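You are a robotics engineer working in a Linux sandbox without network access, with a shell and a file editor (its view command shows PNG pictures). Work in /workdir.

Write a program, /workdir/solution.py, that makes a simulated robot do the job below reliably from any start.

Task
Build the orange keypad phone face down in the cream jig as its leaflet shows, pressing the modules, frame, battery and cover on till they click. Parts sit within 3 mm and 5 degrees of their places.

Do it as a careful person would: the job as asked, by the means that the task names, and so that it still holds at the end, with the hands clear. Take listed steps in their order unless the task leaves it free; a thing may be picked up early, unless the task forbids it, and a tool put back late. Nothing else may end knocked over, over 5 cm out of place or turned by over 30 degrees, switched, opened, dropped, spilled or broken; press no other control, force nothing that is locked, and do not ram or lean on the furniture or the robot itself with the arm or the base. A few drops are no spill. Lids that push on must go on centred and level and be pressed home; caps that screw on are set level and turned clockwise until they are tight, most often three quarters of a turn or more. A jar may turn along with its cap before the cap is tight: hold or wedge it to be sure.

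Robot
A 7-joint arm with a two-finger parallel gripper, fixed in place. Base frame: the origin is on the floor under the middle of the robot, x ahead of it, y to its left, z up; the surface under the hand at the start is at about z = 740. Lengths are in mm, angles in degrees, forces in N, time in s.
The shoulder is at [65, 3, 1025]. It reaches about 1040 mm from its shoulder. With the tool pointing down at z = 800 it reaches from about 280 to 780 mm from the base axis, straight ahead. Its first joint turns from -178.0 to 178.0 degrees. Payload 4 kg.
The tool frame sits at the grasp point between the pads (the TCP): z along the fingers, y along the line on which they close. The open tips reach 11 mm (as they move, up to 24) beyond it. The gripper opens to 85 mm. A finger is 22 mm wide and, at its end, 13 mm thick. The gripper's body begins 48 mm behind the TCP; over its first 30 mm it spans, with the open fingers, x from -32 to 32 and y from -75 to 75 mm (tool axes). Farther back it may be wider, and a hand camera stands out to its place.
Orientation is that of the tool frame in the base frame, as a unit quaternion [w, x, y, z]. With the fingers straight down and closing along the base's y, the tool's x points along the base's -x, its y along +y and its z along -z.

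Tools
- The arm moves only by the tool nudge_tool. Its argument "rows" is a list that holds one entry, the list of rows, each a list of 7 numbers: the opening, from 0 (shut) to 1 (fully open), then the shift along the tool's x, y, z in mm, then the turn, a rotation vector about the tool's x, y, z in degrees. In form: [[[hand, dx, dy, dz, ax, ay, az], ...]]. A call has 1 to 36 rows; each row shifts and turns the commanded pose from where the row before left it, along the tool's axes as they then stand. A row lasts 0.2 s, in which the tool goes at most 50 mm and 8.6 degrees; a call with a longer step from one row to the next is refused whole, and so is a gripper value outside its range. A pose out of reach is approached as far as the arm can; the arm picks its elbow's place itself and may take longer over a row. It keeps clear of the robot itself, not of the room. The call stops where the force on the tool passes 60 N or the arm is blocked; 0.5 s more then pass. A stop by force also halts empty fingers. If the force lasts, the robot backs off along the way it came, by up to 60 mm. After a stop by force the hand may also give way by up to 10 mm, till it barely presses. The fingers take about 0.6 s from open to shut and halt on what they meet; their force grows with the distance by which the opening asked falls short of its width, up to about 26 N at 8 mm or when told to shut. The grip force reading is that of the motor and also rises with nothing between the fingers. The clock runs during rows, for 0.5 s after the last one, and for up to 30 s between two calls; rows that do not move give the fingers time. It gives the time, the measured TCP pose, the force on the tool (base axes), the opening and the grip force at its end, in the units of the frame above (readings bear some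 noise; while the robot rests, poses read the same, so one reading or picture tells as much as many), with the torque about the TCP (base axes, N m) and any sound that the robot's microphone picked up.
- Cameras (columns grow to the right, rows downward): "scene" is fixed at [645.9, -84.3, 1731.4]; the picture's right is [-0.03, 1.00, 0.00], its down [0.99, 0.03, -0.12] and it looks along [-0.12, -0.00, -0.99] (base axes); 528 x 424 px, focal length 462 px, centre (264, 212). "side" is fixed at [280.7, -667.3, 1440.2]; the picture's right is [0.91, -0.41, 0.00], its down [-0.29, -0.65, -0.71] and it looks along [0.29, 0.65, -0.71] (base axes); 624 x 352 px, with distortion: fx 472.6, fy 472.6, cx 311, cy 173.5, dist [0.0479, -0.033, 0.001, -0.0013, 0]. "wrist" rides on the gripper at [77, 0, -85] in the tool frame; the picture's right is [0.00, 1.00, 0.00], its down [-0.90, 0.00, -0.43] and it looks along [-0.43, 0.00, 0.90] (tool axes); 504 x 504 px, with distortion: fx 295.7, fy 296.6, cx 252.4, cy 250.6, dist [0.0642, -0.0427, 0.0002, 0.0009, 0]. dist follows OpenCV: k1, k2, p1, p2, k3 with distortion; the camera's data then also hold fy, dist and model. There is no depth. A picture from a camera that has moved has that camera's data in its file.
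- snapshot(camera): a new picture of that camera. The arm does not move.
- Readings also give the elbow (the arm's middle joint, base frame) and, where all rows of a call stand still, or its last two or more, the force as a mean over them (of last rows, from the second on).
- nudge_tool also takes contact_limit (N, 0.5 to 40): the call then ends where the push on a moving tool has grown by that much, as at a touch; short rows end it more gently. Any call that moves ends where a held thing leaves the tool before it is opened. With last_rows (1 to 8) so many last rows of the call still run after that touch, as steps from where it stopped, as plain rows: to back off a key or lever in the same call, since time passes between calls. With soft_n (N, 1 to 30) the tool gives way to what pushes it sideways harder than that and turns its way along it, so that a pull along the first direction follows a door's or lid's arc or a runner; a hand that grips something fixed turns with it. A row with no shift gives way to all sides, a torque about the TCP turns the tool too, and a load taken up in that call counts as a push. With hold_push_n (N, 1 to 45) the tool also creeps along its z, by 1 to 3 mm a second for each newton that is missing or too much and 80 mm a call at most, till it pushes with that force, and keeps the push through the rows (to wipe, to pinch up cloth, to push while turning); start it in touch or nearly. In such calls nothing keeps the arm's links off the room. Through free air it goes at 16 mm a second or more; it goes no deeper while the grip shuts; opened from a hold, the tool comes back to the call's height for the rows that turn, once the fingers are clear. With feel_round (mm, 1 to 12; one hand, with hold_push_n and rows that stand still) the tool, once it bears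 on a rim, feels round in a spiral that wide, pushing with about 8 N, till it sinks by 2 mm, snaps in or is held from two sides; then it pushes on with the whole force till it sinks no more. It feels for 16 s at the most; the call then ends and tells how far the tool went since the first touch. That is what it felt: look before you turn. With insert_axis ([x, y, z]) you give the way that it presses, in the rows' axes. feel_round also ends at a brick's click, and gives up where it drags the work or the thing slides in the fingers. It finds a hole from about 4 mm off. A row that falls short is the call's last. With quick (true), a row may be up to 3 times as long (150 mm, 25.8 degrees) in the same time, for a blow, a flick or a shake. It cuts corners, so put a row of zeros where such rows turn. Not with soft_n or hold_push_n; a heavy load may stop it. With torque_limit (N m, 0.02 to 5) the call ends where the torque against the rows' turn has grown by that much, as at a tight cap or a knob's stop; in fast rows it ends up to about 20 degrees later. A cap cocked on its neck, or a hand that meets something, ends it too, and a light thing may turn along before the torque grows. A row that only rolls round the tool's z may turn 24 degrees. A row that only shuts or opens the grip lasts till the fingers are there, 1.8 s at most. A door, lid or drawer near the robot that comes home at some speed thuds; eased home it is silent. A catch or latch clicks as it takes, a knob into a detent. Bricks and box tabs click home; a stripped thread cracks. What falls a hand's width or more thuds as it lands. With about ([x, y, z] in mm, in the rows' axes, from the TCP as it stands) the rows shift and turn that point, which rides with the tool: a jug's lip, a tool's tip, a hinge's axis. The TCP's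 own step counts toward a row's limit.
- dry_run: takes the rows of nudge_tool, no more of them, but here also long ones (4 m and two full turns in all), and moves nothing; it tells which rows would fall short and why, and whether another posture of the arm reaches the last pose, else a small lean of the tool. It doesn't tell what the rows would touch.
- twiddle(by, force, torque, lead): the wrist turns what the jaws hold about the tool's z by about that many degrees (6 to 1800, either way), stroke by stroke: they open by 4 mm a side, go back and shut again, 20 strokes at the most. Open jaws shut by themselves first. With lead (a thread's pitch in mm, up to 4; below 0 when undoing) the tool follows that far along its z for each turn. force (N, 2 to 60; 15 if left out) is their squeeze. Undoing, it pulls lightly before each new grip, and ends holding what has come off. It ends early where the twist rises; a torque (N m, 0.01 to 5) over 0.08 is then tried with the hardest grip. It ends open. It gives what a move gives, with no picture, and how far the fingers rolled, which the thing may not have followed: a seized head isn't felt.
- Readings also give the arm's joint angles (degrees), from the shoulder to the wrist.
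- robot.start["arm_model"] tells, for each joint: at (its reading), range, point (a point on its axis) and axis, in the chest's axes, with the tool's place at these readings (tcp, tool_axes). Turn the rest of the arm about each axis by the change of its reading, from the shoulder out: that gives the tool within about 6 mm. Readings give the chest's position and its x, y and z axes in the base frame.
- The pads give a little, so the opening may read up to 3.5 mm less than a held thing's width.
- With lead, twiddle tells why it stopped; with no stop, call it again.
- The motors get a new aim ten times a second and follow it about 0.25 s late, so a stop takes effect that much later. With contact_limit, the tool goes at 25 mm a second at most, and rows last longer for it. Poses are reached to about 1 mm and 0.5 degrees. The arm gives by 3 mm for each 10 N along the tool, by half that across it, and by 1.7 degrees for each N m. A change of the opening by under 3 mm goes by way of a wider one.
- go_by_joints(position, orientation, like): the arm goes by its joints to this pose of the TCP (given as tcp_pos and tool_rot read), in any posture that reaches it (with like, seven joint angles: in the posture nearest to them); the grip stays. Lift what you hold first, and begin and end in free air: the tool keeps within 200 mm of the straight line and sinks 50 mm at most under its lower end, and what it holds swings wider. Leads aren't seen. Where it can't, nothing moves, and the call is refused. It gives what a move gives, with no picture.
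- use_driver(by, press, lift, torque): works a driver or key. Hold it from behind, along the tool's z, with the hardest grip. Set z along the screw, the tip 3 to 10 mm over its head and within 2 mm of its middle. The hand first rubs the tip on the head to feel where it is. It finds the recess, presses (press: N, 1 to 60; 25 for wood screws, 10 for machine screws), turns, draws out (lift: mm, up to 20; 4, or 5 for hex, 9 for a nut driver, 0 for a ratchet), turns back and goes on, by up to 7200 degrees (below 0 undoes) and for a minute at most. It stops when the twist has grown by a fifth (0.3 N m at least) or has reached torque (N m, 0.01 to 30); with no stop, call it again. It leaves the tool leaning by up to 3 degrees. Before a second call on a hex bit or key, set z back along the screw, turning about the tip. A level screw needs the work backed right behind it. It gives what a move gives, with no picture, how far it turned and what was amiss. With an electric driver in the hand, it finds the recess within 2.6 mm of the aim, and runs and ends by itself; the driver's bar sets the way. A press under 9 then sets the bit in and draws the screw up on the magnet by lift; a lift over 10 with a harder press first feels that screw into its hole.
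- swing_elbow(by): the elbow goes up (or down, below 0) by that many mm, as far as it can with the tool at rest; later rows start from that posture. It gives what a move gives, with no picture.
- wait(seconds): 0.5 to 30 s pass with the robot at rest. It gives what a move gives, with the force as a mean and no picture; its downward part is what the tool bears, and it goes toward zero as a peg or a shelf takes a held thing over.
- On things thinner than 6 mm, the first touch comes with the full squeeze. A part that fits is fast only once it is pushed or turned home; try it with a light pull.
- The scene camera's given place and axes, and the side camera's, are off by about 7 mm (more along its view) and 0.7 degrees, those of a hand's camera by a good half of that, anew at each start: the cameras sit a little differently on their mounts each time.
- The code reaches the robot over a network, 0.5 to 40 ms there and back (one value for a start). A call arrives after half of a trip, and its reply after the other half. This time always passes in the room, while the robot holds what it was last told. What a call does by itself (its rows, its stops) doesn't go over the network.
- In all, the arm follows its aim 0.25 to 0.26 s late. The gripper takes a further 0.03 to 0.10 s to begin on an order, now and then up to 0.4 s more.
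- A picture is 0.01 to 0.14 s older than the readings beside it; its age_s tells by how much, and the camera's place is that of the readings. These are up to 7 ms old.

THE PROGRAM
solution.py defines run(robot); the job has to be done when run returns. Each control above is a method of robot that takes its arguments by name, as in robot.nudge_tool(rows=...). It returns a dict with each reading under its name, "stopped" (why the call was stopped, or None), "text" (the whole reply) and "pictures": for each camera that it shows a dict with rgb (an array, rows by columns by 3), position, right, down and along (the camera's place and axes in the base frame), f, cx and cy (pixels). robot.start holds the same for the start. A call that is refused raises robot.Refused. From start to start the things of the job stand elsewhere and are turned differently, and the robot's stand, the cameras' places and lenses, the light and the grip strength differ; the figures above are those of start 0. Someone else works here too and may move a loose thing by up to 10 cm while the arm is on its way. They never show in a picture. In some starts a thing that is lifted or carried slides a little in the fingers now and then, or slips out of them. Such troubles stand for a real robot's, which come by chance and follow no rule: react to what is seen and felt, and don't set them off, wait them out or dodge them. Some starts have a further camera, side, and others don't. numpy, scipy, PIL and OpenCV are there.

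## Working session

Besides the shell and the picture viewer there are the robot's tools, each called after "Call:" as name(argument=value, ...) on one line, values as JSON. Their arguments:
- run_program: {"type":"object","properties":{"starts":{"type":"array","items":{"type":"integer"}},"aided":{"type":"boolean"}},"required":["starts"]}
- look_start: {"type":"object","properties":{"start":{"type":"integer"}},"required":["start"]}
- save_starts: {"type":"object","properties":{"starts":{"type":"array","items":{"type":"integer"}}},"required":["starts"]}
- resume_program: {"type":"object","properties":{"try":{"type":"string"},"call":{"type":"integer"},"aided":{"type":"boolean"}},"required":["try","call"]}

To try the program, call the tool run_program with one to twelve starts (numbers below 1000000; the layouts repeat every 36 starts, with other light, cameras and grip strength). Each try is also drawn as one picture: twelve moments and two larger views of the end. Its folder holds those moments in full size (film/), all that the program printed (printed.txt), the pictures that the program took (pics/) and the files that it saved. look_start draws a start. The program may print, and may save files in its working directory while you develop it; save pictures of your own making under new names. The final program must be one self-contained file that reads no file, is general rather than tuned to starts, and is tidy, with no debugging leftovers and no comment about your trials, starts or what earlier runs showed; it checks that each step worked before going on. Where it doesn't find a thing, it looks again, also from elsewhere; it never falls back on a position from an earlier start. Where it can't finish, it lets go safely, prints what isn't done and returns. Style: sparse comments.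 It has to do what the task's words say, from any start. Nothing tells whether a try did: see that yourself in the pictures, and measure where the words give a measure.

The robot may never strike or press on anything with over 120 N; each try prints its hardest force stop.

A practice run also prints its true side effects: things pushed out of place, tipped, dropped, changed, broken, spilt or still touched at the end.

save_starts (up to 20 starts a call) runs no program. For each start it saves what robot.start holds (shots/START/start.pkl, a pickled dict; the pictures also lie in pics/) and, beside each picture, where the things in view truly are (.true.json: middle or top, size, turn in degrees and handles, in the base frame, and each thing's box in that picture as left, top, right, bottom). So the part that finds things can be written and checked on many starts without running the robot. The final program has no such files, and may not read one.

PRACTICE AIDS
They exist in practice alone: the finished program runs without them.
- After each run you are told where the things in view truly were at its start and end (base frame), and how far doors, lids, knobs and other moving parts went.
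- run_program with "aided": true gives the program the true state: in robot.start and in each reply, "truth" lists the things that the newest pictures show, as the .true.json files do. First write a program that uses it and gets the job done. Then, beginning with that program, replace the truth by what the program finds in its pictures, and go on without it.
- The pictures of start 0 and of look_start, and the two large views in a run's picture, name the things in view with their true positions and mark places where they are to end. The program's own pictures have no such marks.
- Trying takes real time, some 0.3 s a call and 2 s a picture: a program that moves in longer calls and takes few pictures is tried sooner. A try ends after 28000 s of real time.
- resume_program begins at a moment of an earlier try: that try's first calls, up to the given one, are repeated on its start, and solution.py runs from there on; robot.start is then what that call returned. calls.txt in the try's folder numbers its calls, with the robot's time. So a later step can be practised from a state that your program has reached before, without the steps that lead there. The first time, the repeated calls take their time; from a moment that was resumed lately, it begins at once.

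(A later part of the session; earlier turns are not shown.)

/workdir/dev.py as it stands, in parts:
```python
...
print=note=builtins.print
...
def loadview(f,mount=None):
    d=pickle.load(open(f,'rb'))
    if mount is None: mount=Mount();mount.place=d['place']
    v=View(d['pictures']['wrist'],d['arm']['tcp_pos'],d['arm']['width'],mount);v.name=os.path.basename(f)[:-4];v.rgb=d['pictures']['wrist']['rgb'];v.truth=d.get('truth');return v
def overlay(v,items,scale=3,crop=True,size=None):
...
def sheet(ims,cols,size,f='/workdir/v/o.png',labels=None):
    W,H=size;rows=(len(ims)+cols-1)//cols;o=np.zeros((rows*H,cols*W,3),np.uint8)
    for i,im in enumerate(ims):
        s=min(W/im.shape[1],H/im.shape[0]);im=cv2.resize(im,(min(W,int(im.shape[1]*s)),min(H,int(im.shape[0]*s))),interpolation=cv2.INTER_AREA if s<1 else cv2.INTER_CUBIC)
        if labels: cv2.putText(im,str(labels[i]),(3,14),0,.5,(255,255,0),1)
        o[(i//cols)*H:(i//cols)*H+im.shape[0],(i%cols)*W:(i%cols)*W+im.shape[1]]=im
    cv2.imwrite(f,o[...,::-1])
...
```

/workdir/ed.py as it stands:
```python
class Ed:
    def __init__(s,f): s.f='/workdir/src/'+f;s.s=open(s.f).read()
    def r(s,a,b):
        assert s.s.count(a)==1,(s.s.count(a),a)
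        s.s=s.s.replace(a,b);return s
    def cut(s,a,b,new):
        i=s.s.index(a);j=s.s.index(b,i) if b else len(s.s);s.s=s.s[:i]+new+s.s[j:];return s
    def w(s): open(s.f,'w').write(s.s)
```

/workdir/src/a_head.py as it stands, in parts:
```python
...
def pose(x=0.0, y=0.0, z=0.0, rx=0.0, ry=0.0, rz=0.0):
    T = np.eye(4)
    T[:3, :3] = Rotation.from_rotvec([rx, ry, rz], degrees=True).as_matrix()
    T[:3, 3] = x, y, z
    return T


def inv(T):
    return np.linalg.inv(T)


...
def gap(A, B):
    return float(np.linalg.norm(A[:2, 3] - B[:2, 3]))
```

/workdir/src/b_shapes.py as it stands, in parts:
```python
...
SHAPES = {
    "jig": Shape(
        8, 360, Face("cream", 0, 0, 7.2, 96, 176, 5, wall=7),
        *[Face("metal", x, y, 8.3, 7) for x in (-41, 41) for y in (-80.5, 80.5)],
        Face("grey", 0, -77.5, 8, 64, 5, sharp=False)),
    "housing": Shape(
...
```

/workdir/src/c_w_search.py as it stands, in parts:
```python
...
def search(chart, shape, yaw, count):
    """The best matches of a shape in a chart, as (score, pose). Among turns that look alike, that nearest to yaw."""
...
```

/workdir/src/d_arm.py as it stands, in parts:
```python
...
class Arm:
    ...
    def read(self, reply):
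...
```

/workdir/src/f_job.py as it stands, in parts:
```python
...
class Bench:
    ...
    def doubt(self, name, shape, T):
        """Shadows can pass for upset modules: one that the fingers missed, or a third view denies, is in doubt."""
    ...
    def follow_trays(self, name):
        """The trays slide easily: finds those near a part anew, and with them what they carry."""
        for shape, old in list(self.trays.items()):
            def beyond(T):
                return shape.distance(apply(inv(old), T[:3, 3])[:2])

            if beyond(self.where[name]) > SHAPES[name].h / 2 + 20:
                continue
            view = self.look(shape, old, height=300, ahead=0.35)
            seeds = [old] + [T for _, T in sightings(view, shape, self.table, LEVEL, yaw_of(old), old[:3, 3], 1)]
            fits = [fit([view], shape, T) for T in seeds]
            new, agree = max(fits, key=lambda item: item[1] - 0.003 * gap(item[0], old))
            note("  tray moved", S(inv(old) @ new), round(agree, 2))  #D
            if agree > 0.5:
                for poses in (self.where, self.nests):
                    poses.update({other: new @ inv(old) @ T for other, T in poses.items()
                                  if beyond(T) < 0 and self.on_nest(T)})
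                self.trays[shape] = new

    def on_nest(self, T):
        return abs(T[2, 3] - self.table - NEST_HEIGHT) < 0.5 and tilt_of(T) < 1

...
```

```bash
cd /workdir; for s in 194 195 197 198 199 200; do echo == $s; grep "GHOST\|tray moved\|PRINT\|located" runs/043_start$s/log.txt | awk '/GHOST/{printf "\n"} {printf "%s ; ", substr($0,11,75)}' | sed 's/  */ /g; s/0.0 0.0 //g; s/-0.0 //g; s/located/L/g; s/tray moved/TM/g; s/False //g' | cut -c1-420; done
```

```text
== 194
 L frame (470.37 -104.03 745.83 | 1.0 10.7 -159.16) ; L frame (694.35 116.47 749.49 | 2.4 -0.3 -90.83) ; L jig (564.85 -115.38 740.00 | -89.99) ; 
 GHOST housing (13.11 -71.84 0.00 | 8.68) ; L housing (536.97 119.67 752.00 | -91.22) ; TM (-1.78 73.57 0.00 | -8.63) 0.97 ; L keypad (495.82 -277.50 752.00 | -87.53) ; L display (494.77 -357.66 752.00 | -94.49) ; 
 GHOST earpiece (36.73 -31.22 0.00 | 5.51) ; L earpiece (630.86 -263.78 752.00 | -85.54) ; TM (-33.36 34.20 0.00 | -5.52) 0.96 ; 
 GHOST board (10.57 -91.53 0.00 | 7.98) ; TM (2.08 92.08 0.00 | -7.94) 0.94 ; L board (535.09 29.85 752.00 | -93.01) ; PRINT the arm stopped: stopped in row 22: the held thing left the tool; the ; L board (563.44 -108.88 756.18 | 0.4 4.4 -89.37) ; L board (560.34 -109.55 756.01 | 0.1 4.5 -88.59) ; L board (585.60 -111.39 755.37 | -2.0 1.8 -88.63) ; L board (536.90 29.75 752.00 | -92.14) ; L speaker (570.53 -278.34 75
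 GHOST buzzer (13.07 -83.80 0.00 | -6.22) ; TM (-22.15 82.74 0.00 | 6.12) 0.93 ; L buzzer (681.13 -264.42 752.00 | -96.54) ; 
 GHOST camera (66.69 -0.10 0.00 | 2.07) ; TM (-66.90 1.67 0.00 | -2.01) 0.79 ; L camera (660.13 -319.08 752.00 | -83.78) ; 
 GHOST lamp (36.81 -51.91 0.00 | -9.59) ; TM (-44.77 45.02 0.00 | 9.68) 0.8 ; L lamp (659.72 -371.20 752.00 | -89.48) ; 
 GHOST frame (-9.56 -84.77 0.00 | -5.70) ; TM (1.13 85.01 0.00 | 5.66) 0.97 ; L frame (694.50 116.26 749.59 | 2.5 -0.3 -90.86) ; L battery (579.59 -358.49 752.00 | -86.49) ; 
 GHOST cover (5.43 -58.57 0.00 | -8.28) ; L cover (695.15 26.45 752.00 | -90.89) ; TM (-13.90 57.31 0.00 | 8.32) 0.93 ; PRINT built ; 
== 195
 L frame (731.81 282.82 746.28 | -0.3 13.0 90.47) ; L frame (616.61 33.67 749.98 | 1.1 -1.4 -92.11) ; L frame (734.40 232.98 749.53 | 2.2 -0.4 -92.50) ; L jig (615.16 34.80 740.00 | -90.04) ; L housing (576.44 239.94 752.10 | -92.42) ; 
 GHOST keypad (51.03 -52.21 0.00 | -7.24) ; L keypad (595.27 -124.01 752.10 | -79.07) ; TM (-57.12 44.70 0.00 | 7.17) 0.89 ; 
 GHOST display (-13.42 -70.84 0.00 | 5.74) ; L display (605.81 -203.29 752.10 | -86.02) ; TM (21.06 70.00 0.00 | -5.94) 0.83 ; 
 GHOST earpiece (2.46 -42.46 0.00 | 5.03) ; TM (0.70 41.80 0.00 | -4.78) 0.88 ; L earpiece (726.41 -90.52 752.10 | -76.99) ; L board (572.53 150.10 752.10 | -94.12) ; 
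 GHOST speaker (96.45 -24.68 0.00 | 8.95) ; TM (-92.22 39.47 0.00 | -9.08) 0.69 ; L speaker (669.09 -113.63 752.10 | -80.25) ; 
 GHOST buzzer (48.44 -61.53 0.00 | 8.38) ; TM (-37.87 67.81 0.00 | -8.18) 0.82 ; L buzzer (776.59 -83.54 752.10 | -87.15) ; L camera (763.89 -140.76 752.10 | -75.55) ; 
 GHOST lamp (-10.61 -72.76 0.00 | 1.93) ; L lamp True (696.37 -189.88 752.10 | -78.12) ; PRINT the arm stopped: stopped in row 7: the force on the tool changed by a ; L lamp True (699.29 -186.22 752.10 | -78.04) ; TM (13.07 72.99 0.00 | -2.27) 0.84 ; PRINT the grip on the lamp missed ; TM (-0.40 -0.98 0.00 | 0.23) 0.77 ; L lamp (771.09 -192.02 752.10 | -80.99) ; TM (0.04 0.20 0.00 | -0.00) 0.87 ; L lamp (594.91 -122.
 GHOST frame (-7.13 -96.46 0.00 | 6.43) ; L frame (734.30 233.10 749.50 | 2.1 -0.4 -92.45) ; L battery (690.48 -191.57 752.10 | -78.04) ; 
 GHOST cover (-6.84 -86.77 0.00 | 0.48) ; TM (26.59 182.29 0.00 | -7.03) 0.72 ; L cover (732.65 143.76 751.84 | -0.2 -1.7 -92.30) ; PRINT built ; 
== 197
 L frame (606.58 -6.71 747.71 | -1.3 2.9 70.44) ; L frame (726.84 154.21 748.62 | -3.2 -0.9 -90.05) ; L jig (615.05 -65.28 740.00 | -90.06) ; L housing (565.41 154.89 752.10 | -90.17) ; 
 GHOST keypad (72.34 13.15 0.00 | 2.86) ; TM (-73.17 -10.21 0.00 | -2.93) 0.76 ; L keypad (537.85 -161.14 752.10 | -91.92) ; L display (531.02 -241.00 752.10 | -98.89) ; 
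 GHOST earpiece (29.98 -60.51 0.00 | 3.17) ; TM (-25.98 62.88 0.00 | -3.27) 0.88 ; L earpiece (673.33 -157.64 752.10 | -90.20) ; 
 GHOST board (4.79 -45.09 0.00 | 1.29) ; L board (565.21 64.99 752.10 | -91.96) ; TM (-3.65 45.78 0.00 | -1.33) 0.9 ; 
 GHOST speaker (3.54 -76.86 0.00 | -4.84) ; TM (-10.26 76.37 0.00 | 4.74) 0.84 ; L speaker (612.48 -167.38 752.10 | -93.92) ; 
 GHOST buzzer (84.05 -42.86 0.00 | 4.64) ; L buzzer True (640.66 -237.06 752.10 | -90.37) ; TM (-0.97 5.70 0.00 | 0.26) 0.51 ; PRINT the buzzer is no longer where it was ; TM (-0.07 -0.06 0.00 | -0.00) 0.51 ; L buzzer (723.50 -161.57 752.10 | -96.37) ; 
 GHOST camera (79.08 -9.61 0.00 | -6.08) ; TM (7.68 7.47 0.00 | 1.40) 0.32 ; L camera (698.84 -214.62 752.10 | -88.29) ; TM (7.67 7.03 0.00 | 1.39) 0.31 ; L lamp True (641.11 -371.77 752.10 | -0.33) ; TM (7.66 6.91 0.00 | 1.41) 0.32 ; PRINT the lamp is no longer where it was ; TM (7.45 7.01 0.00 | 1.40) 0.31 ; L lamp (694.41 -266.44 752.10 | -93.59) ; L frame (726.80 154.07 749.13 | -3.1 -0.7 -90.11) ; 
 GHOST battery (48.70 -43.18 0.00 | -1.83) ; TM (-216.24 73.68 0.00 | 3.21) 0.87 ; L battery (615.55 -248.01 752.10 | -90.91) ; 
 GHOST cover (-5.15 -51.37 0.00 | 6.99) ; L cover (725.28 64.98 752.10 | -89.75) ; TM (11.30 50.47 0.00 | -6.94) 0.79 ; PRINT built ; 
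== 198
 L frame (628.89 114.10 751.36 | 2.4 -0.8 17.16) ; L frame (808.66 261.48 747.93 | -3.4 -0.3 -96.79) ; L jig (665.14 34.55 740.00 | -89.98) ; 
 GHOST housing (-0.76 -55.80 0.00 | 8.83) ; L housing (647.71 280.80 752.20 | -97.12) ; TM (11.55 66.69 0.00 | -8.71) 0.75 ; L keypad (596.79 -65.60 752.20 | -91.96) ; 
 GHOST display (33.22 -25.56 0.00 | 9.89) ; L display (589.46 -145.37 752.20 | -98.82) ; TM (-28.42 30.12 0.00 | -9.62) 0.96 ; L earpiece (732.10 -62.24 752.20 | -90.14) ; 
 GHOST board (14.44 -80.49 0.00 | 1.60) ; TM (-12.56 69.06 0.00 | -1.61) 0.93 ; L board (636.42 191.72 752.20 | -98.92) ; 
 GHOST speaker (75.54 -44.09 0.00 | 3.27) ; TM (-73.03 48.08 0.00 | -3.21) 0.83 ; L speaker (671.18 -71.95 752.20 | -94.17) ; L buzzer (782.38 -66.64 752.20 | -100.68) ; L buzzer (595.63 -65.25 752.20 | -99.83) ; 
 GHOST camera (19.25 -79.80 0.00 | -9.74) ; TM (-32.56 76.18 0.00 | 9.61) 0.96 ; L camera (757.47 -119.75 752.20 | -88.81) ; 
 GHOST lamp (31.39 -62.92 0.00 | -0.29) ; L lamp True (684.11 -148.53 752.20 | -90.76) ; TM (-31.68 62.92 0.00 | 0.33) 0.98 ; PRINT the grip on the lamp missed ; TM (-0.30 -0.69 0.00 | 0.08) 0.87 ; L lamp (753.12 -171.51 752.20 | -94.17) ; TM (0.28 0.01 0.00 | -0.07) 0.95 ; 
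 GHOST frame (7.81 -60.68 0.00 | -9.62) ; TM (-17.97 58.43 0.00 | 9.69) 0.85 ; L frame (808.64 261.34 749.08 | -3.1 -0.3 -96.87) ; L frame (648.44 280.74 747.58 | 0.2 -0.1 -96.88) ; L battery (673.61 -152.68 752.20 | -90.98) ; 
 GHOST cover (6.02 -63.87 0.00 | 4.47) ; L cover (795.34 171.86 752.20 | -96.85) ; TM (-0.83 64.22 0.00 | -4.48) 0.86 ; PRINT built ; 
== 199
 L frame (773.07 213.33 752.00 | -175.20) ; L frame (738.95 202.28 747.63 | -2.9 -0.5 -101.46) ; L jig (614.67 -15.32 740.00 | -89.86) ; 
 GHOST housing (7.64 -60.76 0.00 | 9.31) ; L housing (580.28 233.59 751.99 | -101.83) ; TM (2.81 61.84 0.00 | -9.19) 0.63 ; 
 GHOST keypad (64.58 -45.35 0.00 | -4.57) ; L keypad (593.21 -159.03 751.41 | 0.0 -0.3 -85.39) ; TM (-68.55 38.62 0.00 | 4.60) 0.51 ; 
 GHOST display (48.75 -21.28 0.00 | -8.05) ; L display (595.12 -238.86 751.99 | -92.29) ; TM (-51.45 14.44 0.00 | 8.05) 0.65 ; 
 GHOST earpiece (44.37 -86.61 0.00 | 3.73) ; TM (-37.85 90.49 0.00 | -3.93) 0.8 ; L earpiece (727.65 -140.27 751.99 | -83.27) ; 
 GHOST board (17.75 -85.62 0.00 | 4.25) ; TM (-10.89 86.45 0.00 | -4.06) 0.75 ; L board (562.28 145.34 751.99 | -103.35) ; PRINT the board has slid in the fingers ; L board (561.87 145.53 751.99 | -103.57) ; PRINT the board has slid in the fingers ; L board (561.99 145.32 751.99 | -103.06) ; 
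 GHOST speaker (8.14 -63.17 0.00 | -0.13) ; TM (-8.36 63.44 0.00 | 0.15) 0.75 ; L speaker (668.19 -156.84 751.99 | -87.63) ; 
 GHOST buzzer (17.66 -41.32 0.00 | 3.40) ; TM (-15.74 40.93 0.00 | -3.20) 0.63 ; L buzzer (778.02 -138.83 751.99 | -93.98) ; L buzzer (591.46 -158.27 751.99 | -93.16) ; PRINT the buzzer is no longer where it was ; L buzzer (591.77 -158.32 751.99 | -93.70) ; TM (-0.09 0.14 0.00 | 0.02) 0.57 ; L buzzer (593.48 -158.34 751.99 | -93.30) ; L camera (759.44 -194.29 751.99 | -80.37) ; L camera (591.02 -158.00 751.99 | -79.5
 GHOST battery (34.71 -30.64 0.00 | -1.63) ; L battery (680.00 -236.75 751.99 | -84.27) ; TM (-35.37 29.33 0.00 | 1.60) 0.61 ; L cover (718.87 113.25 751.99 | -101.28) ; PRINT built ; 
== 200
 L frame (496.61 -27.36 749.38 | 2.3 -3.4 -136.45) ; L frame (677.32 153.33 748.94 | -3.3 -1.0 -89.79) ; L jig (564.86 -65.30 740.00 | -90.10) ; 
 GHOST housing (-9.28 -61.46 0.00 | 0.40) ; L housing (515.34 154.98 752.20 | -90.01) ; TM (9.86 61.77 0.00 | -0.46) 0.99 ; 
 GHOST keypad (4.96 -60.98 0.00 | -0.35) ; L keypad (488.02 -206.01 752.20 | -93.92) ; TM (-5.02 61.04 0.00 | 0.20) 0.95 ; 
 GHOST display (20.73 -95.03 0.00 | -2.16) ; TM (-24.47 94.33 0.00 | 2.14) 0.96 ; L display (478.09 -285.38 752.20 | -100.89) ; L earpiece (623.24 -206.93 752.20 | -91.63) ; L board (515.29 65.32 752.20 | -91.86) ; 
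 GHOST speaker (41.00 -80.13 0.00 | 5.92) ; TM (-32.64 83.98 0.00 | -5.92) 0.96 ; L speaker (562.07 -214.56 752.20 | -95.79) ; 
 GHOST buzzer (40.54 -46.08 0.00 | -0.43) ; TM (-40.80 45.28 0.00 | 0.73) 0.88 ; L buzzer (673.55 -212.73 752.20 | -103.60) ; 
 GHOST camera (23.12 -95.15 0.00 | 1.32) ; TM (-20.88 96.18 0.00 | -1.61) 0.94 ; L camera (646.87 -265.11 752.20 | -91.14) ; 
 GHOST lamp (12.60 -92.94 0.00 | -4.31) ; L lamp True (541.13 -309.83 752.20 | 177.71) ; TM (-19.66 91.50 0.00 | 4.32) 0.96 ; PRINT the grip on the lamp missed ; TM (-0.12 -0.70 0.00 | 0.10) 0.97 ; L lamp (640.75 -316.57 752.20 | -95.79) ; TM (0.05 0.21 0.00 | 0.02) 0.97 ; 
 GHOST frame (-3.68 -85.15 0.00 | -0.38) ; TM (3.22 85.23 0.00 | 0.39) 0.97 ; L frame (677.31 153.35 748.97 | -3.4 -0.9 -89.76) ; L battery (563.93 -293.39 752.20 | -92.93) ; PRINT the arm stopped: stopped in row 15: the held thing left the tool; the ; L battery (567.24 -230.05 751.99 | 0.6 16.5 -83.54) ; PRINT the grip on the battery missed ; L battery (566.93 -227.67 752.19 | 0.3 18.4 -81.21) ; TM (-0.19 -0.16 0.00
```

```bash
cd /workdir; python - <<'EOF'
from ed import Ed
(Ed('f_job.py')
 .r('''                    poses.update({other: new @ inv(old) @ T for other, T in poses.items()
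                                  if beyond(T) < 0 and self.on_nest(T)})
''','''                    poses.update({other: new @ inv(old) @ T for other, T in poses.items() if beyond(T) < 0})
''')
 .r('''"""Shadows can pass for upset modules: one that the fingers missed, or a third view denies, is in doubt."""''',
    '''"""Shadows can pass for upset modules: doubts one never touched, missed before, or denied by a third view."""''')
 .r('''        doubt = sum(gap(T, place) < 12 for place in self.misses) / 2
''','''        doubt = (name not in self.handled) + sum(gap(T, place) < 12 for place in self.misses) / 2
''').w())
EOF
sed -n '/def doubt/,/def on_nest/p' src/f_job.py; grep -v "stereo\|sound" runs/043_start199/log.txt | sed -n '/== board/,/== speaker/p' | cut -c1-150 | head -50
```

```text
    def doubt(self, name, shape, T):
        """Shadows can pass for upset modules: doubts one never touched, missed before, or denied by a third view."""
        if shape is SHAPES[name] or not shape.small:
            return 0.0
        doubt = (name not in self.handled) + sum(gap(T, place) < 12 for place in self.misses) / 2
        if shape.faces[0].colour == "dark" and doubt < 1:
            view = self.look(shape, T, 55 if T[1, 3] > 0 else -55, ahead=-0.1)
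            seen, agree = fit([view], shape, T, LEVEL, (3, 2, 1.5))
            note("  third", round(gap(seen, T), 1), round(agree, 2), round(colour_match(view, shape, seen), 2))  #D
            doubt += gap(seen, T) > 2.5 or agree * colour_match(view, shape, seen) < 0.28
        return doubt

    def locate(self, name):
        found = []
        for guess in self.guesses(name):
            result = all(gap(guess, T) > 8 for *_, T in found) and self.measure(name, guess)
            if result:
                found.append((self.doubt(name, *result), *result))
                if found[-1][0] < 1:
                    break
        if not found:
            raise Unfinished(f"the {name} is nowhere to be seen")
        _, self.showing[name], T = min(found, key=first)
        self.where[name] = T
        if name in self.nests and gap(T, self.nests[name]) < 5 and self.on_nest(T) and name not in self.handled:
            self.nests[name] = T
        note("  located", name, self.upset(name), S(T))  #D
        return T

    def follow_trays(self, name):
        """The trays slide easily: finds those near a part anew, and with them what they carry."""
        for shape, old in list(self.trays.items()):
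            def beyond(T):
                return shape.distance(apply(inv(old), T[:3, 3])[:2])

            if beyond(self.where[name]) > SHAPES[name].h / 2 + 20:
                continue
            view = self.look(shape, old, height=300, ahead=0.35)
            seeds = [old] + [T for _, T in sightings(view, shape, self.table, LEVEL, yaw_of(old), old[:3, 3], 1)]
            fits = [fit([view], shape, T) for T in seeds]
            new, agree = max(fits, key=lambda item: item[1] - 0.003 * gap(item[0], old))
            note("  tray moved", S(inv(old) @ new), round(agree, 2))  #D
            if agree > 0.5:
                for poses in (self.where, self.nests):
                    poses.update({other: new @ inv(old) @ T for other, T in poses.items() if beyond(T) < 0})
                self.trays[shape] = new

    def on_nest(self, T):
 302 p046 == board
 302 p046   GHOST board (17.75 -85.62 0.00 | 0.0 0.0 4.25)
 308 p048   measured board 0 (476.81 222.04 751.99 | 0.0 0.0 1.12) 0.09 0.58 0 False
 311 p049   tray moved (-10.89 86.45 0.00 | 0.0 0.0 -4.06) 0.75
 317 p051   measured board 0 (562.28 145.34 751.99 | 0.0 0.0 -103.35) 0.6 0.81 0 False
 317 p051   located board False (562.28 145.34 751.99 | 0.0 0.0 -103.35)
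 317 p051   grip (0, 0.0, 0.0, -1.2, 50.6, 0.0, 0.0) True cost 2.0 bite 2.2
 320 p052   before (-0.18 -0.11 0.00 | 0.0 0.0 0.02) 0.7
 330 p052   shut 50.8 [-0.16 -0.11 -0.04] [-0.01 -0.26  0.15]
 335 p053   hold (0.04 0.07 -0.00 | -0.0 0.0 0.15) 0.53 50.8
 335 p053   hold free (-0.03 -0.52 -1.50 | -0.1 0.0 -0.07) 0.74
 335 p053 PRINT the board has slid in the fingers
 341 p053   down (-0.58 -0.18 0.00 | 0.1 -0.1 -0.32) 50.8
 352 p055   measured board 0 (561.87 145.53 751.99 | 0.0 0.0 -103.57) 0.62 0.82 0 False
 352 p055   located board False (561.87 145.53 751.99 | 0.0 0.0 -103.57)
 352 p055   grip (0, 0.0, 0.0, -1.2, 50.6, 0.0, 0.0) True cost 2.0 bite 2.2
 355 p056   before (0.10 0.20 0.00 | 0.0 0.0 -0.00) 0.62
 359 p056   shut 50.6 [0.04 0.13 0.12] [-0.02 -0.24  0.05]
 364 p057   hold (0.04 -0.02 0.00 | -0.0 0.0 0.11) 0.53 50.6
 364 p057   hold free (0.01 -0.39 -1.25 | 0.1 0.0 -0.10) 0.77
 364 p057 PRINT the board has slid in the fingers
 370 p057   down (-0.09 0.33 0.00 | 0.0 0.2 0.14) 50.6
 381 p059   measured board 0 (561.99 145.32 751.99 | 0.0 0.0 -103.06) 0.65 0.82 0 False
 381 p059   located board False (561.99 145.32 751.99 | 0.0 0.0 -103.06)
 381 p059   grip (0, 0.0, 0.0, -1.2, 50.6, 0.0, 0.0) True cost 2.0 bite 2.2
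 384 p060   before (-0.07 0.16 0.00 | 0.0 0.0 -0.08) 0.62
 388 p060   shut 50.5 [-0.03  0.11 -0.02] [-0.76 -0.3   0.05]
 393 p061   hold (-0.01 0.08 0.00 | -0.0 0.0 0.32) 0.57 50.5
 393 p061   hold free (0.00 -0.45 -1.22 | -0.1 0.0 -0.06) 0.75
 406 p061   hover (0.30 -0.28 5.20 | 0.2 -0.0 0.06)
 407 p061   push3 (-0.12 0.09 2.60 | 0.1 -0.2 0.06) [-0.61 -0.09  2.15]
 408 p061   push6 (-0.46 -0.21 2.00 | 0.1 -0.1 0.18) [-1.75 -0.33  5.24] 0
 422 p061   hover (-0.22 0.59 4.70 | 0.1 0.3 0.18)
 423 p061   push3 (-0.06 1.41 2.70 | -0.1 0.2 -0.28) [-0.61 -0.1   2.76]
 424 p061   push6 (-0.10 1.35 2.70 | -0.0 0.3 -0.28) [-0.51 -0.37  5.31] 0
 436 p061   hover (0.19 -1.23 4.50 | -0.3 0.0 0.18)
 438 p061   push3 (0.33 -0.81 -0.01 | -0.5 -0.1 0.18) [-0.18  0.01  2.82]
 439 p061   push6 (0.37 -0.81 -0.31 | -0.5 -0.2 0.06) [-1.22 -0.01  5.41] 0
 447 p062   inspect (0.27 -1.71 0.00 | 0.0 0.0 0.05) 0.59 0.7
 447 p062   base board (0.26 -1.71 0.00 | 0.0 0.0 0.08) 0.6
 450 p062   press 4 0.21 [-0.8   0.01  3.72] 0 board
 457 p063   inspect (-0.15 0.27 0.00 | 0.0 0.0 0.03) 0.53 0.69
 457 p063   base board (-0.15 0.27 0.00 | 0.0 0.0 0.03) 0.53
 457 p063 == speaker
```

```bash
cd /workdir; grep "calibrated\|touch\|tray \[" runs/043_start199/log.txt | cut -c1-260; grep "measured\|hold\|inspect" runs/043_start199/log.txt | cut -c1-110 | head -70; cat dev.py | head -60
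```

```text
  31 p010 calibrated [ 0.56 -0.22 -8.45] [ 0.01  0.3  -0.26] 0.86 12 ['(593.14 -159.12 751.45 | 0.0 0.0 -85.32)', '(595.23 -239.04 752.00 | 0.0 0.0 -92.33)', '(679.83 -236.60 752.02 | 0.0 0.0 -84.39)']
  31 p010 tray [('(689.86 -197.05 740.00 | 0.0 0.0 -88.38)', 0.52), ('(689.86 -197.05 740.00 | 0.0 0.0 -88.38)', 0.52), ('(689.86 -197.04 740.00 | 0.0 0.0 -88.38)', 0.52)] ['(689.27 -196.32 740.00 | 0.0 0.0 -88.32)', '(689.03 -196.29 740.00 | 0.0 0.0 -88.33)',
  31 p010 tray [('(649.98 174.42 740.00 | 0.0 0.0 -101.58)', 0.59), ('(649.98 174.42 740.00 | 0.0 0.0 -101.58)', 0.6), ('(649.98 174.43 740.00 | 0.0 0.0 -101.58)', 0.6)] ['(650.06 172.70 740.00 | 0.0 0.0 -101.24)', '(649.31 174.62 740.00 | 0.0 0.0 -101.27)', '
  74 p018   touch -0.01
  37 p012   measured frame 0 (773.07 213.33 752.00 | 0.0 0.0 -175.20) 0.78 0.76 0 False
  37 p012   measured frame 1 (771.89 212.58 748.91 | 1.1 -0.8 4.35) 0.55 0.74 0 False
  63 p015   measured frame 0 (738.95 202.28 747.63 | -2.9 -0.5 -101.46) 0.83 0.78 0 False
  63 p015   measured frame 1 (739.87 203.60 744.19 | 3.2 -4.9 78.48) 0.57 0.74 0 False
  69 p017   measured jig 0 (614.67 -15.32 740.00 | 0.0 0.0 -89.86) 0.85 0.71 0 False
  82 p020   measured housing 0 (580.28 233.59 751.99 | 0.0 0.0 -101.83) 0.73 0.55 0 False
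 103 p023   hold (0.26 0.46 -0.00 | 0.0 0.0 0.53) 0.72 55.9
 103 p023   hold free (-0.15 -0.42 -0.73 | -0.2 -0.0 -0.17) 0.86
 129 p024   inspect (-0.34 -0.06 0.00 | 0.0 0.0 0.34) 0.7 0.6
 135 p026   measured keypad 0 (593.21 -159.03 751.41 | 0.0 -0.3 -85.39) 0.96 0.88 1.0 False
 152 p029   hold (0.05 0.08 0.00 | 0.0 0.0 -0.10) 0.93 39.9
 152 p029   hold free (0.01 -0.62 -0.87 | -0.1 -0.0 -0.00) 0.95
 165 p030   inspect (0.08 -0.14 0.00 | 0.0 0.0 -0.04) 0.89 0.76
 175 p031   inspect (-0.06 -0.45 0.00 | 0.0 0.0 -0.21) 0.84 0.75
 181 p033   measured display 0 (595.12 -238.86 751.99 | 0.0 0.0 -92.29) 0.87 0.83 0.89 False
 204 p036   hold (0.10 0.36 -0.00 | -0.0 -0.0 -0.07) 0.82 40.1
 204 p036   hold free (0.00 -0.19 -0.41 | 0.5 0.0 -0.01) 0.85
 236 p037   inspect (-0.12 -0.29 0.00 | 0.0 0.0 -0.23) 0.84 0.86
 246 p038   inspect (-0.06 0.07 0.00 | 0.0 0.0 -0.14) 0.78 0.86
 258 p042   measured earpiece 0 (727.65 -140.27 751.99 | 0.0 0.0 -83.27) 0.8 0.72 1.0 False
 258 p042   measured earpiece 1 (725.84 -143.83 744.99 | 0.0 0.0 -84.18) 0.69 0.38 0 False
 258 p042   measured earpiece 2 (733.26 -142.85 744.99 | 0.0 0.0 -83.25) 0.54 0.13 0 False
 278 p044   hold (-0.17 0.03 0.00 | 0.0 -0.0 0.00) 0.88 8.0
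 292 p045   inspect (-0.35 -0.07 0.00 | 0.0 0.0 -4.15) 0.85 0.3
 302 p046   inspect (0.23 -0.93 0.00 | 0.0 0.0 -2.55) 0.63 0.25
 308 p048   measured board 0 (476.81 222.04 751.99 | 0.0 0.0 1.12) 0.09 0.58 0 False
 317 p051   measured board 0 (562.28 145.34 751.99 | 0.0 0.0 -103.35) 0.6 0.81 0 False
 335 p053   hold (0.04 0.07 -0.00 | -0.0 0.0 0.15) 0.53 50.8
 335 p053   hold free (-0.03 -0.52 -1.50 | -0.1 0.0 -0.07) 0.74
 352 p055   measured board 0 (561.87 145.53 751.99 | 0.0 0.0 -103.57) 0.62 0.82 0 False
 364 p057   hold (0.04 -0.02 0.00 | -0.0 0.0 0.11) 0.53 50.6
 364 p057   hold free (0.01 -0.39 -1.25 | 0.1 0.0 -0.10) 0.77
 381 p059   measured board 0 (561.99 145.32 751.99 | 0.0 0.0 -103.06) 0.65 0.82 0 False
 393 p061   hold (-0.01 0.08 0.00 | -0.0 0.0 0.32) 0.57 50.5
 393 p061   hold free (0.00 -0.45 -1.22 | -0.1 0.0 -0.06) 0.75
 447 p062   inspect (0.27 -1.71 0.00 | 0.0 0.0 0.05) 0.59 0.7
 457 p063   inspect (-0.15 0.27 0.00 | 0.0 0.0 0.03) 0.53 0.69
 463 p065   measured speaker 0 (606.57 -149.21 744.99 | 0.0 0.0 -87.43) 0.24 0.73 0.32 False
 463 p065   measured speaker 1 (603.28 -156.69 744.99 | 0.0 0.0 -87.67) 0.33 0.46 0 False
 463 p065   measured speaker 2 (615.69 -155.53 739.99 | 0.0 0.0 -87.92) 0.49 0.92 0 True
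 472 p068   measured speaker 0 (668.19 -156.84 751.99 | 0.0 0.0 -87.63) 0.62 0.93 1.0 False
 472 p068   measured speaker 1 (668.29 -156.80 751.99 | 0.0 0.0 -88.20) 0.67 0.78 0 False
 472 p068   measured speaker 2 (675.49 -161.98 739.99 | 0.0 0.0 -147.32) 0.3 0.95 0 True
 484 p070   hold (0.09 -0.14 0.00 | 0.0 0.0 0.00) 0.8 24.2
 497 p071   inspect (0.01 -0.40 0.00 | 0.0 0.0 0.00) 1.0 0.89
 507 p072   inspect (0.61 -0.11 0.00 | 0.0 0.0 0.00) 1.0 0.89
 519 p076   measured buzzer 0 (778.02 -138.83 751.99 | 0.0 0.0 -93.98) 0.67 0.84 0.78 False
 519 p076   measured buzzer 1 (774.19 -144.05 739.99 | 0.0 0.0 -90.75) 0.58 0.55 0 True
 519 p076   measured buzzer 2 (778.07 -139.35 755.05 | 0.0 0.0 -92.95) 0.69 0.57 0 False
 545 p079   measured buzzer 0 (591.46 -158.27 751.99 | 0.0 0.0 -93.16) 0.71 0.85 0.8 False
 545 p079   measured buzzer 1 (589.27 -164.06 744.99 | 0.0 0.0 -91.22) 0.68 0.43 0 True
 545 p079   measured buzzer 2 (590.61 -158.51 751.99 | 0.0 0.0 -93.92) 0.79 0.8 0 False
 556 p082   measured buzzer 0 (591.77 -158.32 751.99 | 0.0 0.0 -93.70) 0.78 0.84 0.85 False
 556 p082   measured buzzer 1 (590.60 -159.17 748.13 | 0.0 0.0 -92.94) 0.82 0.56 0 True
 556 p082   measured buzzer 2 (588.18 -156.62 739.99 | 0.0 0.0 -93.81) 0.6 0.7 0 True
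 584 p086   measured buzzer 0 (593.48 -158.34 751.99 | 0.0 0.0 -93.30) 0.77 0.86 0.87 False
 584 p086   measured buzzer 1 (592.34 -159.09 747.97 | 0.0 0.0 -93.08) 0.82 0.57 0 True
 584 p086   measured buzzer 2 (590.03 -156.83 739.99 | 0.0 0.0 -94.17) 0.65 0.73 0 True
 596 p088   hold (0.12 0.68 0.00 | 0.0 -0.0 0.00) 0.7 18.3
 617 p089   inspect (-0.13 1.56 0.00 | 0.0 0.0 0.16) 0.56 0.42
 627 p090   inspect (-0.41 0.92 0.00 | 0.0 0.0 -0.70) 0.78 0.45
 633 p092   measured camera 0 (759.44 -194.29 751.99 | 0.0 0.0 -80.37) 0.78 0.96 0.58 False
 633 p092   measured camera 1 (758.96 -194.52 748.76 | 0.0 0.0 -81.49) 0.78 0.95 0 False
 633 p092   measured camera 2 (757.07 -191.02 739.99 | 0.0 0.0 -171.56) 0.47 0.95 0 True
 657 p095   measured camera 0 (591.02 -158.00 751.99 | 0.0 0.0 -79.56) 0.87 0.98 0.87 False
 657 p095   measured camera 1 (590.80 -158.18 748.76 | 0.0 0.0 -79.73) 0.9 0.97 0 False
 657 p095   measured camera 2 (588.32 -159.72 739.99 | 0.0 0.0 -127.27) 0.47 0.96 0 True
 670 p097   hold (0.07 0.42 0.00 | 0.0 -0.0 -0.00) 0.72 12.0
 707 p098   inspect (0.03 -0.46 0.00 | 0.0 0.0 0.12) 0.87 0.22
 717 p099   inspect (0.56 0.04 0.00 | 0.0 0.0 0.08) 0.83 0.23
import pickle,glob,os,sys,json,time
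_src=''.join(open(f).read() for f in sorted(glob.glob('/workdir/src/[a-y]_*.py')))
exec(compile(_src,'src','exec'))
exec(open('/workdir/src/z_dev.py').read())
print=note=builtins.print
np.set_printoptions(precision=2,suppress=True,linewidth=160)
def loadview(f,mount=None):
    d=pickle.load(open(f,'rb'))
    if mount is None: mount=Mount();mount.place=d['place']
    v=View(d['pictures']['wrist'],d['arm']['tcp_pos'],d['arm']['width'],mount);v.name=os.path.basename(f)[:-4];v.rgb=d['pictures']['wrist']['rgb'];v.truth=d.get('truth');return v
def overlay(v,items,scale=3,crop=True,size=None):
    im=cv2.resize(v.rgb,None,fx=scale,fy=scale,interpolation=cv2.INTER_CUBIC);U=[]
    for sh,T in items:
        e=Edges(v,sh,T,1.5)
        if not len(e.points): continue
        uv=v.project(apply(T,e.points));ok=(abs(e.misfit(T))<.8)&(e.weight>0);U.append(uv)
        for p,k in zip((uv+.5)*scale-.5,ok): cv2.circle(im,(int(round(p[0])),int(round(p[1]))),1,(0,255,255) if k else (255,0,255),-1)
    if crop and U:
        U=np.concatenate(U);a=np.maximum(U.min(0)-10,0)*scale;b=(U.max(0)+10)*scale;im=im[int(a[1]):int(b[1]),int(a[0]):int(b[0])]
    return im
def sheet(ims,cols,size,f='/workdir/v/o.png',labels=None):
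    W,H=size;rows=(len(ims)+cols-1)//cols;o=np.zeros((rows*H,cols*W,3),np.uint8)
    for i,im in enumerate(ims):
        s=min(W/im.shape[1],H/im.shape[0]);im=cv2.resize(im,(min(W,int(im.shape[1]*s)),min(H,int(im.shape[0]*s))),interpolation=cv2.INTER_AREA if s<1 else cv2.INTER_CUBIC)
        if labels: cv2.putText(im,str(labels[i]),(3,14),0,.5,(255,255,0),1)
        o[(i//cols)*H:(i//cols)*H+im.shape[0],(i%cols)*W:(i%cols)*W+im.shape[1]]=im
    cv2.imwrite(f,o[...,::-1])
NAMES={'front housing':'housing','rubber keypad':'keypad','display module':'display','earpiece':'earpiece','main board':'board','round loudspeaker':'speaker','camera block':'camera','torch lamp':'lamp','buzzer motor':'buzzer','middle frame':'frame','block battery':'battery','battery cover':'cover'}
```

```bash
cd /workdir; for f in runs/04[23]*/log.txt runs/03[3-7]*/log.txt; do a=$(sed -n '/== board/,/== speaker/p' $f | grep " hold (" | head -1 | awk '{print $(NF-1)}'); b=$(sed -n '/== board/,/== speaker/p' $f | grep " hold free" | head -1 | awk '{print $7,$NF}'); c=$(grep calibrated $f | head -1 | sed 's/.*calibrated//; s/\[.(.*//'); t=$(grep " touch " $f | awk '{print $NF}'); echo "$a | $b | $t | $c | ${f:5:12}"; done | sort | head -30
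```

```text
 |  | 0.0 |  [-4.09  2.26  7.94] [ 0.12  0.2  -0.18] 0.92 11  | 034_start6/l
 |  | 0.09 |  [-0.84 -4.08  2.89] [-0.29  0.57  0.27] 0.94 11  | 035_start7/l
 |  | 0.1 |  [ 2.42  0.35 -6.95] [ 0.53  0.18 -0.17] 0.94 11  | 043_start196
 |  | 0.1 |  [ 2.87  2.97 -2.13] [-0.5   0.11 -0.28] 0.95 12  | 033_start33/
 |  | 0.2 |  [ 0.17  2.12 -4.39] [ 0.1   0.29 -0.09] 0.92 12  | 043_start193
 |  | 0.2 |  [ 0.19  2.71 -9.35] [0.07 0.25 0.35] 0.94 12  | 034_start35/
 |  | 0.2 |  [-0.03  2.76 -9.28] [0.12 0.31 0.4 ] 0.94 12  | 033_start35/
 |  | 0.2 |  [-0.44 -4.13  2.78] [-0.35  0.55  0.14] 0.95 11  | 033_start7/l
 |  | 0.2 |  [-3.49  2.67  7.97] [ 0.14  0.09 -0.34] 0.92 11  | 033_start6/l
0.53 | -1.50 0.74 | -0.01 |  [ 0.56 -0.22 -8.45] [ 0.01  0.3  -0.26] 0.86 12  | 043_start199
0.57 | 0.16 0.67 | 0.1 |  [-4.32  2.24  7.78] [ 0.06  0.27 -0.07] 0.93 11  | 035_start6/l
0.66 | -0.75 0.73 | 0.2 |  [-3.69 -4.37  5.26] [ 0.29  0.05 -0.3 ] 0.95 11  | 042_start190
0.68 | -0.43 0.74 | 0.1 |  [-0.41  1.76  7.69] [ 0.46 -0.13  0.23] 0.91 11  | 037_start80/
0.7 | -0.29 0.72 | 0.1 |  [-0.21  0.31  4.72] [ 0.11  0.05 -0.04] 0.93 11  | 042_start186
0.7 | -0.32 0.75 | 0.2 |  [-2.07  0.69 -0.53] [-0.07  0.63 -0.21] 0.94 11  | 037_start123
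0.71 | -0.25 0.71 | 0.1 |  [-5.09 -5.    3.2 ] [0.56 0.13 0.07] 0.95 11  | 037_start112
0.71 | -0.48 0.78 | 0.1 |  [-3.4   1.59 -8.95] [ 0.04 -0.11  0.28] 0.93 12  | 037_start72/
0.71 | -0.49 0.76 | 0.2 |  [2.41 1.41 1.22] [ 0.44 -0.43  0.28] 0.94 11  | 042_start184
0.72 | -0.33 0.74 | 0.1 |  [-1.91  2.51  8.11] [ 0.1  -0.06  0.24] 0.92 11  | 037_start86/
0.72 | -0.50 0.75 | 0.0 |  [ 3.42  2.82 -2.05] [-0.53 -0.01 -0.57] 0.96 12  | 036_start33/
0.72 | -0.62 0.79 | 0.0 |  [ 2.12 -3.46 -9.17] [0.29 0.44 0.19] 0.93 12  | 043_start194
0.72 | 0.56 0.74 | 0.1 |  [-5.78 -0.02  3.44] [0.14 0.11 0.18] 0.95 12  | 043_start197
0.72 | 0.66 0.74 | 0.2 |  [0.71 3.56 7.1 ] [-0.24  0.37  0.35] 0.94 11  | 043_start200
0.73 | -0.34 0.73 | 0.1 |  [-1.19 -2.79  5.5 ] [ 0.16 -0.12 -0.03] 0.93 11  | 042_start192
0.73 | -0.37 0.7 | -0.0 |  [-0.3  -0.29  4.03] [-0.29 -0.47  0.08] 0.94 11  | 037_start121
0.73 | 0.43 0.79 | 0.1 |  [-3.25  0.53 -4.16] [ 0.09 -0.03 -0.4 ] 0.95 12  | 042_start191
0.74 | -0.23 0.75 | 0.09 |  [-1.66  2.47 -1.98] [-0.01 -0.01 -0.43] 0.93 12  | 037_start70/
0.74 | -0.37 0.72 | 0.1 |  [3.3  0.82 0.39] [0.22 0.22 0.1 ] 0.94 11  | 037_start78/
0.74 | -0.53 0.75 | 0.2 |  [-4.59 -0.62 -5.45] [-0.12  0.08 -0.31] 0.92 12  | 043_start198
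0.75 | -0.52 0.78 | 0.2 |  [ 0.68  1.18 -2.06] [-0.07  0.05  0.23] 0.95 12  | 037_start98/
```

```bash
cd /workdir; python - <<'EOF'
from dev import *
ims=[];lab=[]
for run,n,T in (('043_start199',51,pose(562.28,145.34,751.99,rz=-103.35)),):
    v=loadview(f'runs/{run}/{n:03d}.pkl');print(v.focal,v.centre,v.dist)
    ims.append(v.rgb);ims.append(overlay(v,[(SHAPES['board'],T)]))
    v=loadview(f'runs/{run}/{n+1:03d}.pkl');ims.append(overlay(v,[(SHAPES['board'],T)]))
import re
L=open('runs/043_start198/log.txt').read()
m=re.search(r'p(\d+)   located board False \((\S+) (\S+) (\S+) \| \S+ \S+ (\S+)\)',L);n=int(m[1]);T=pose(*map(float,m.groups()[1:4]),rz=float(m[5]))
v=loadview(f'runs/043_start198/{n:03d}.pkl');print(v.focal,v.centre,v.dist)
ims+= [v.rgb,overlay(v,[(SHAPES['board'],T)]),overlay(loadview(f'runs/043_start198/{n+1:03d}.pkl'),[(SHAPES['board'],T)])]
sheet(ims,3,(560,700))
EOF
```

```text
[295.7 296.6] [251.9 250.1] [ 0.06 -0.04  0.    0.    0.  ]
[295.7 296.6] [251.9 250.1] [ 0.06 -0.04  0.    0.    0.  ]
```

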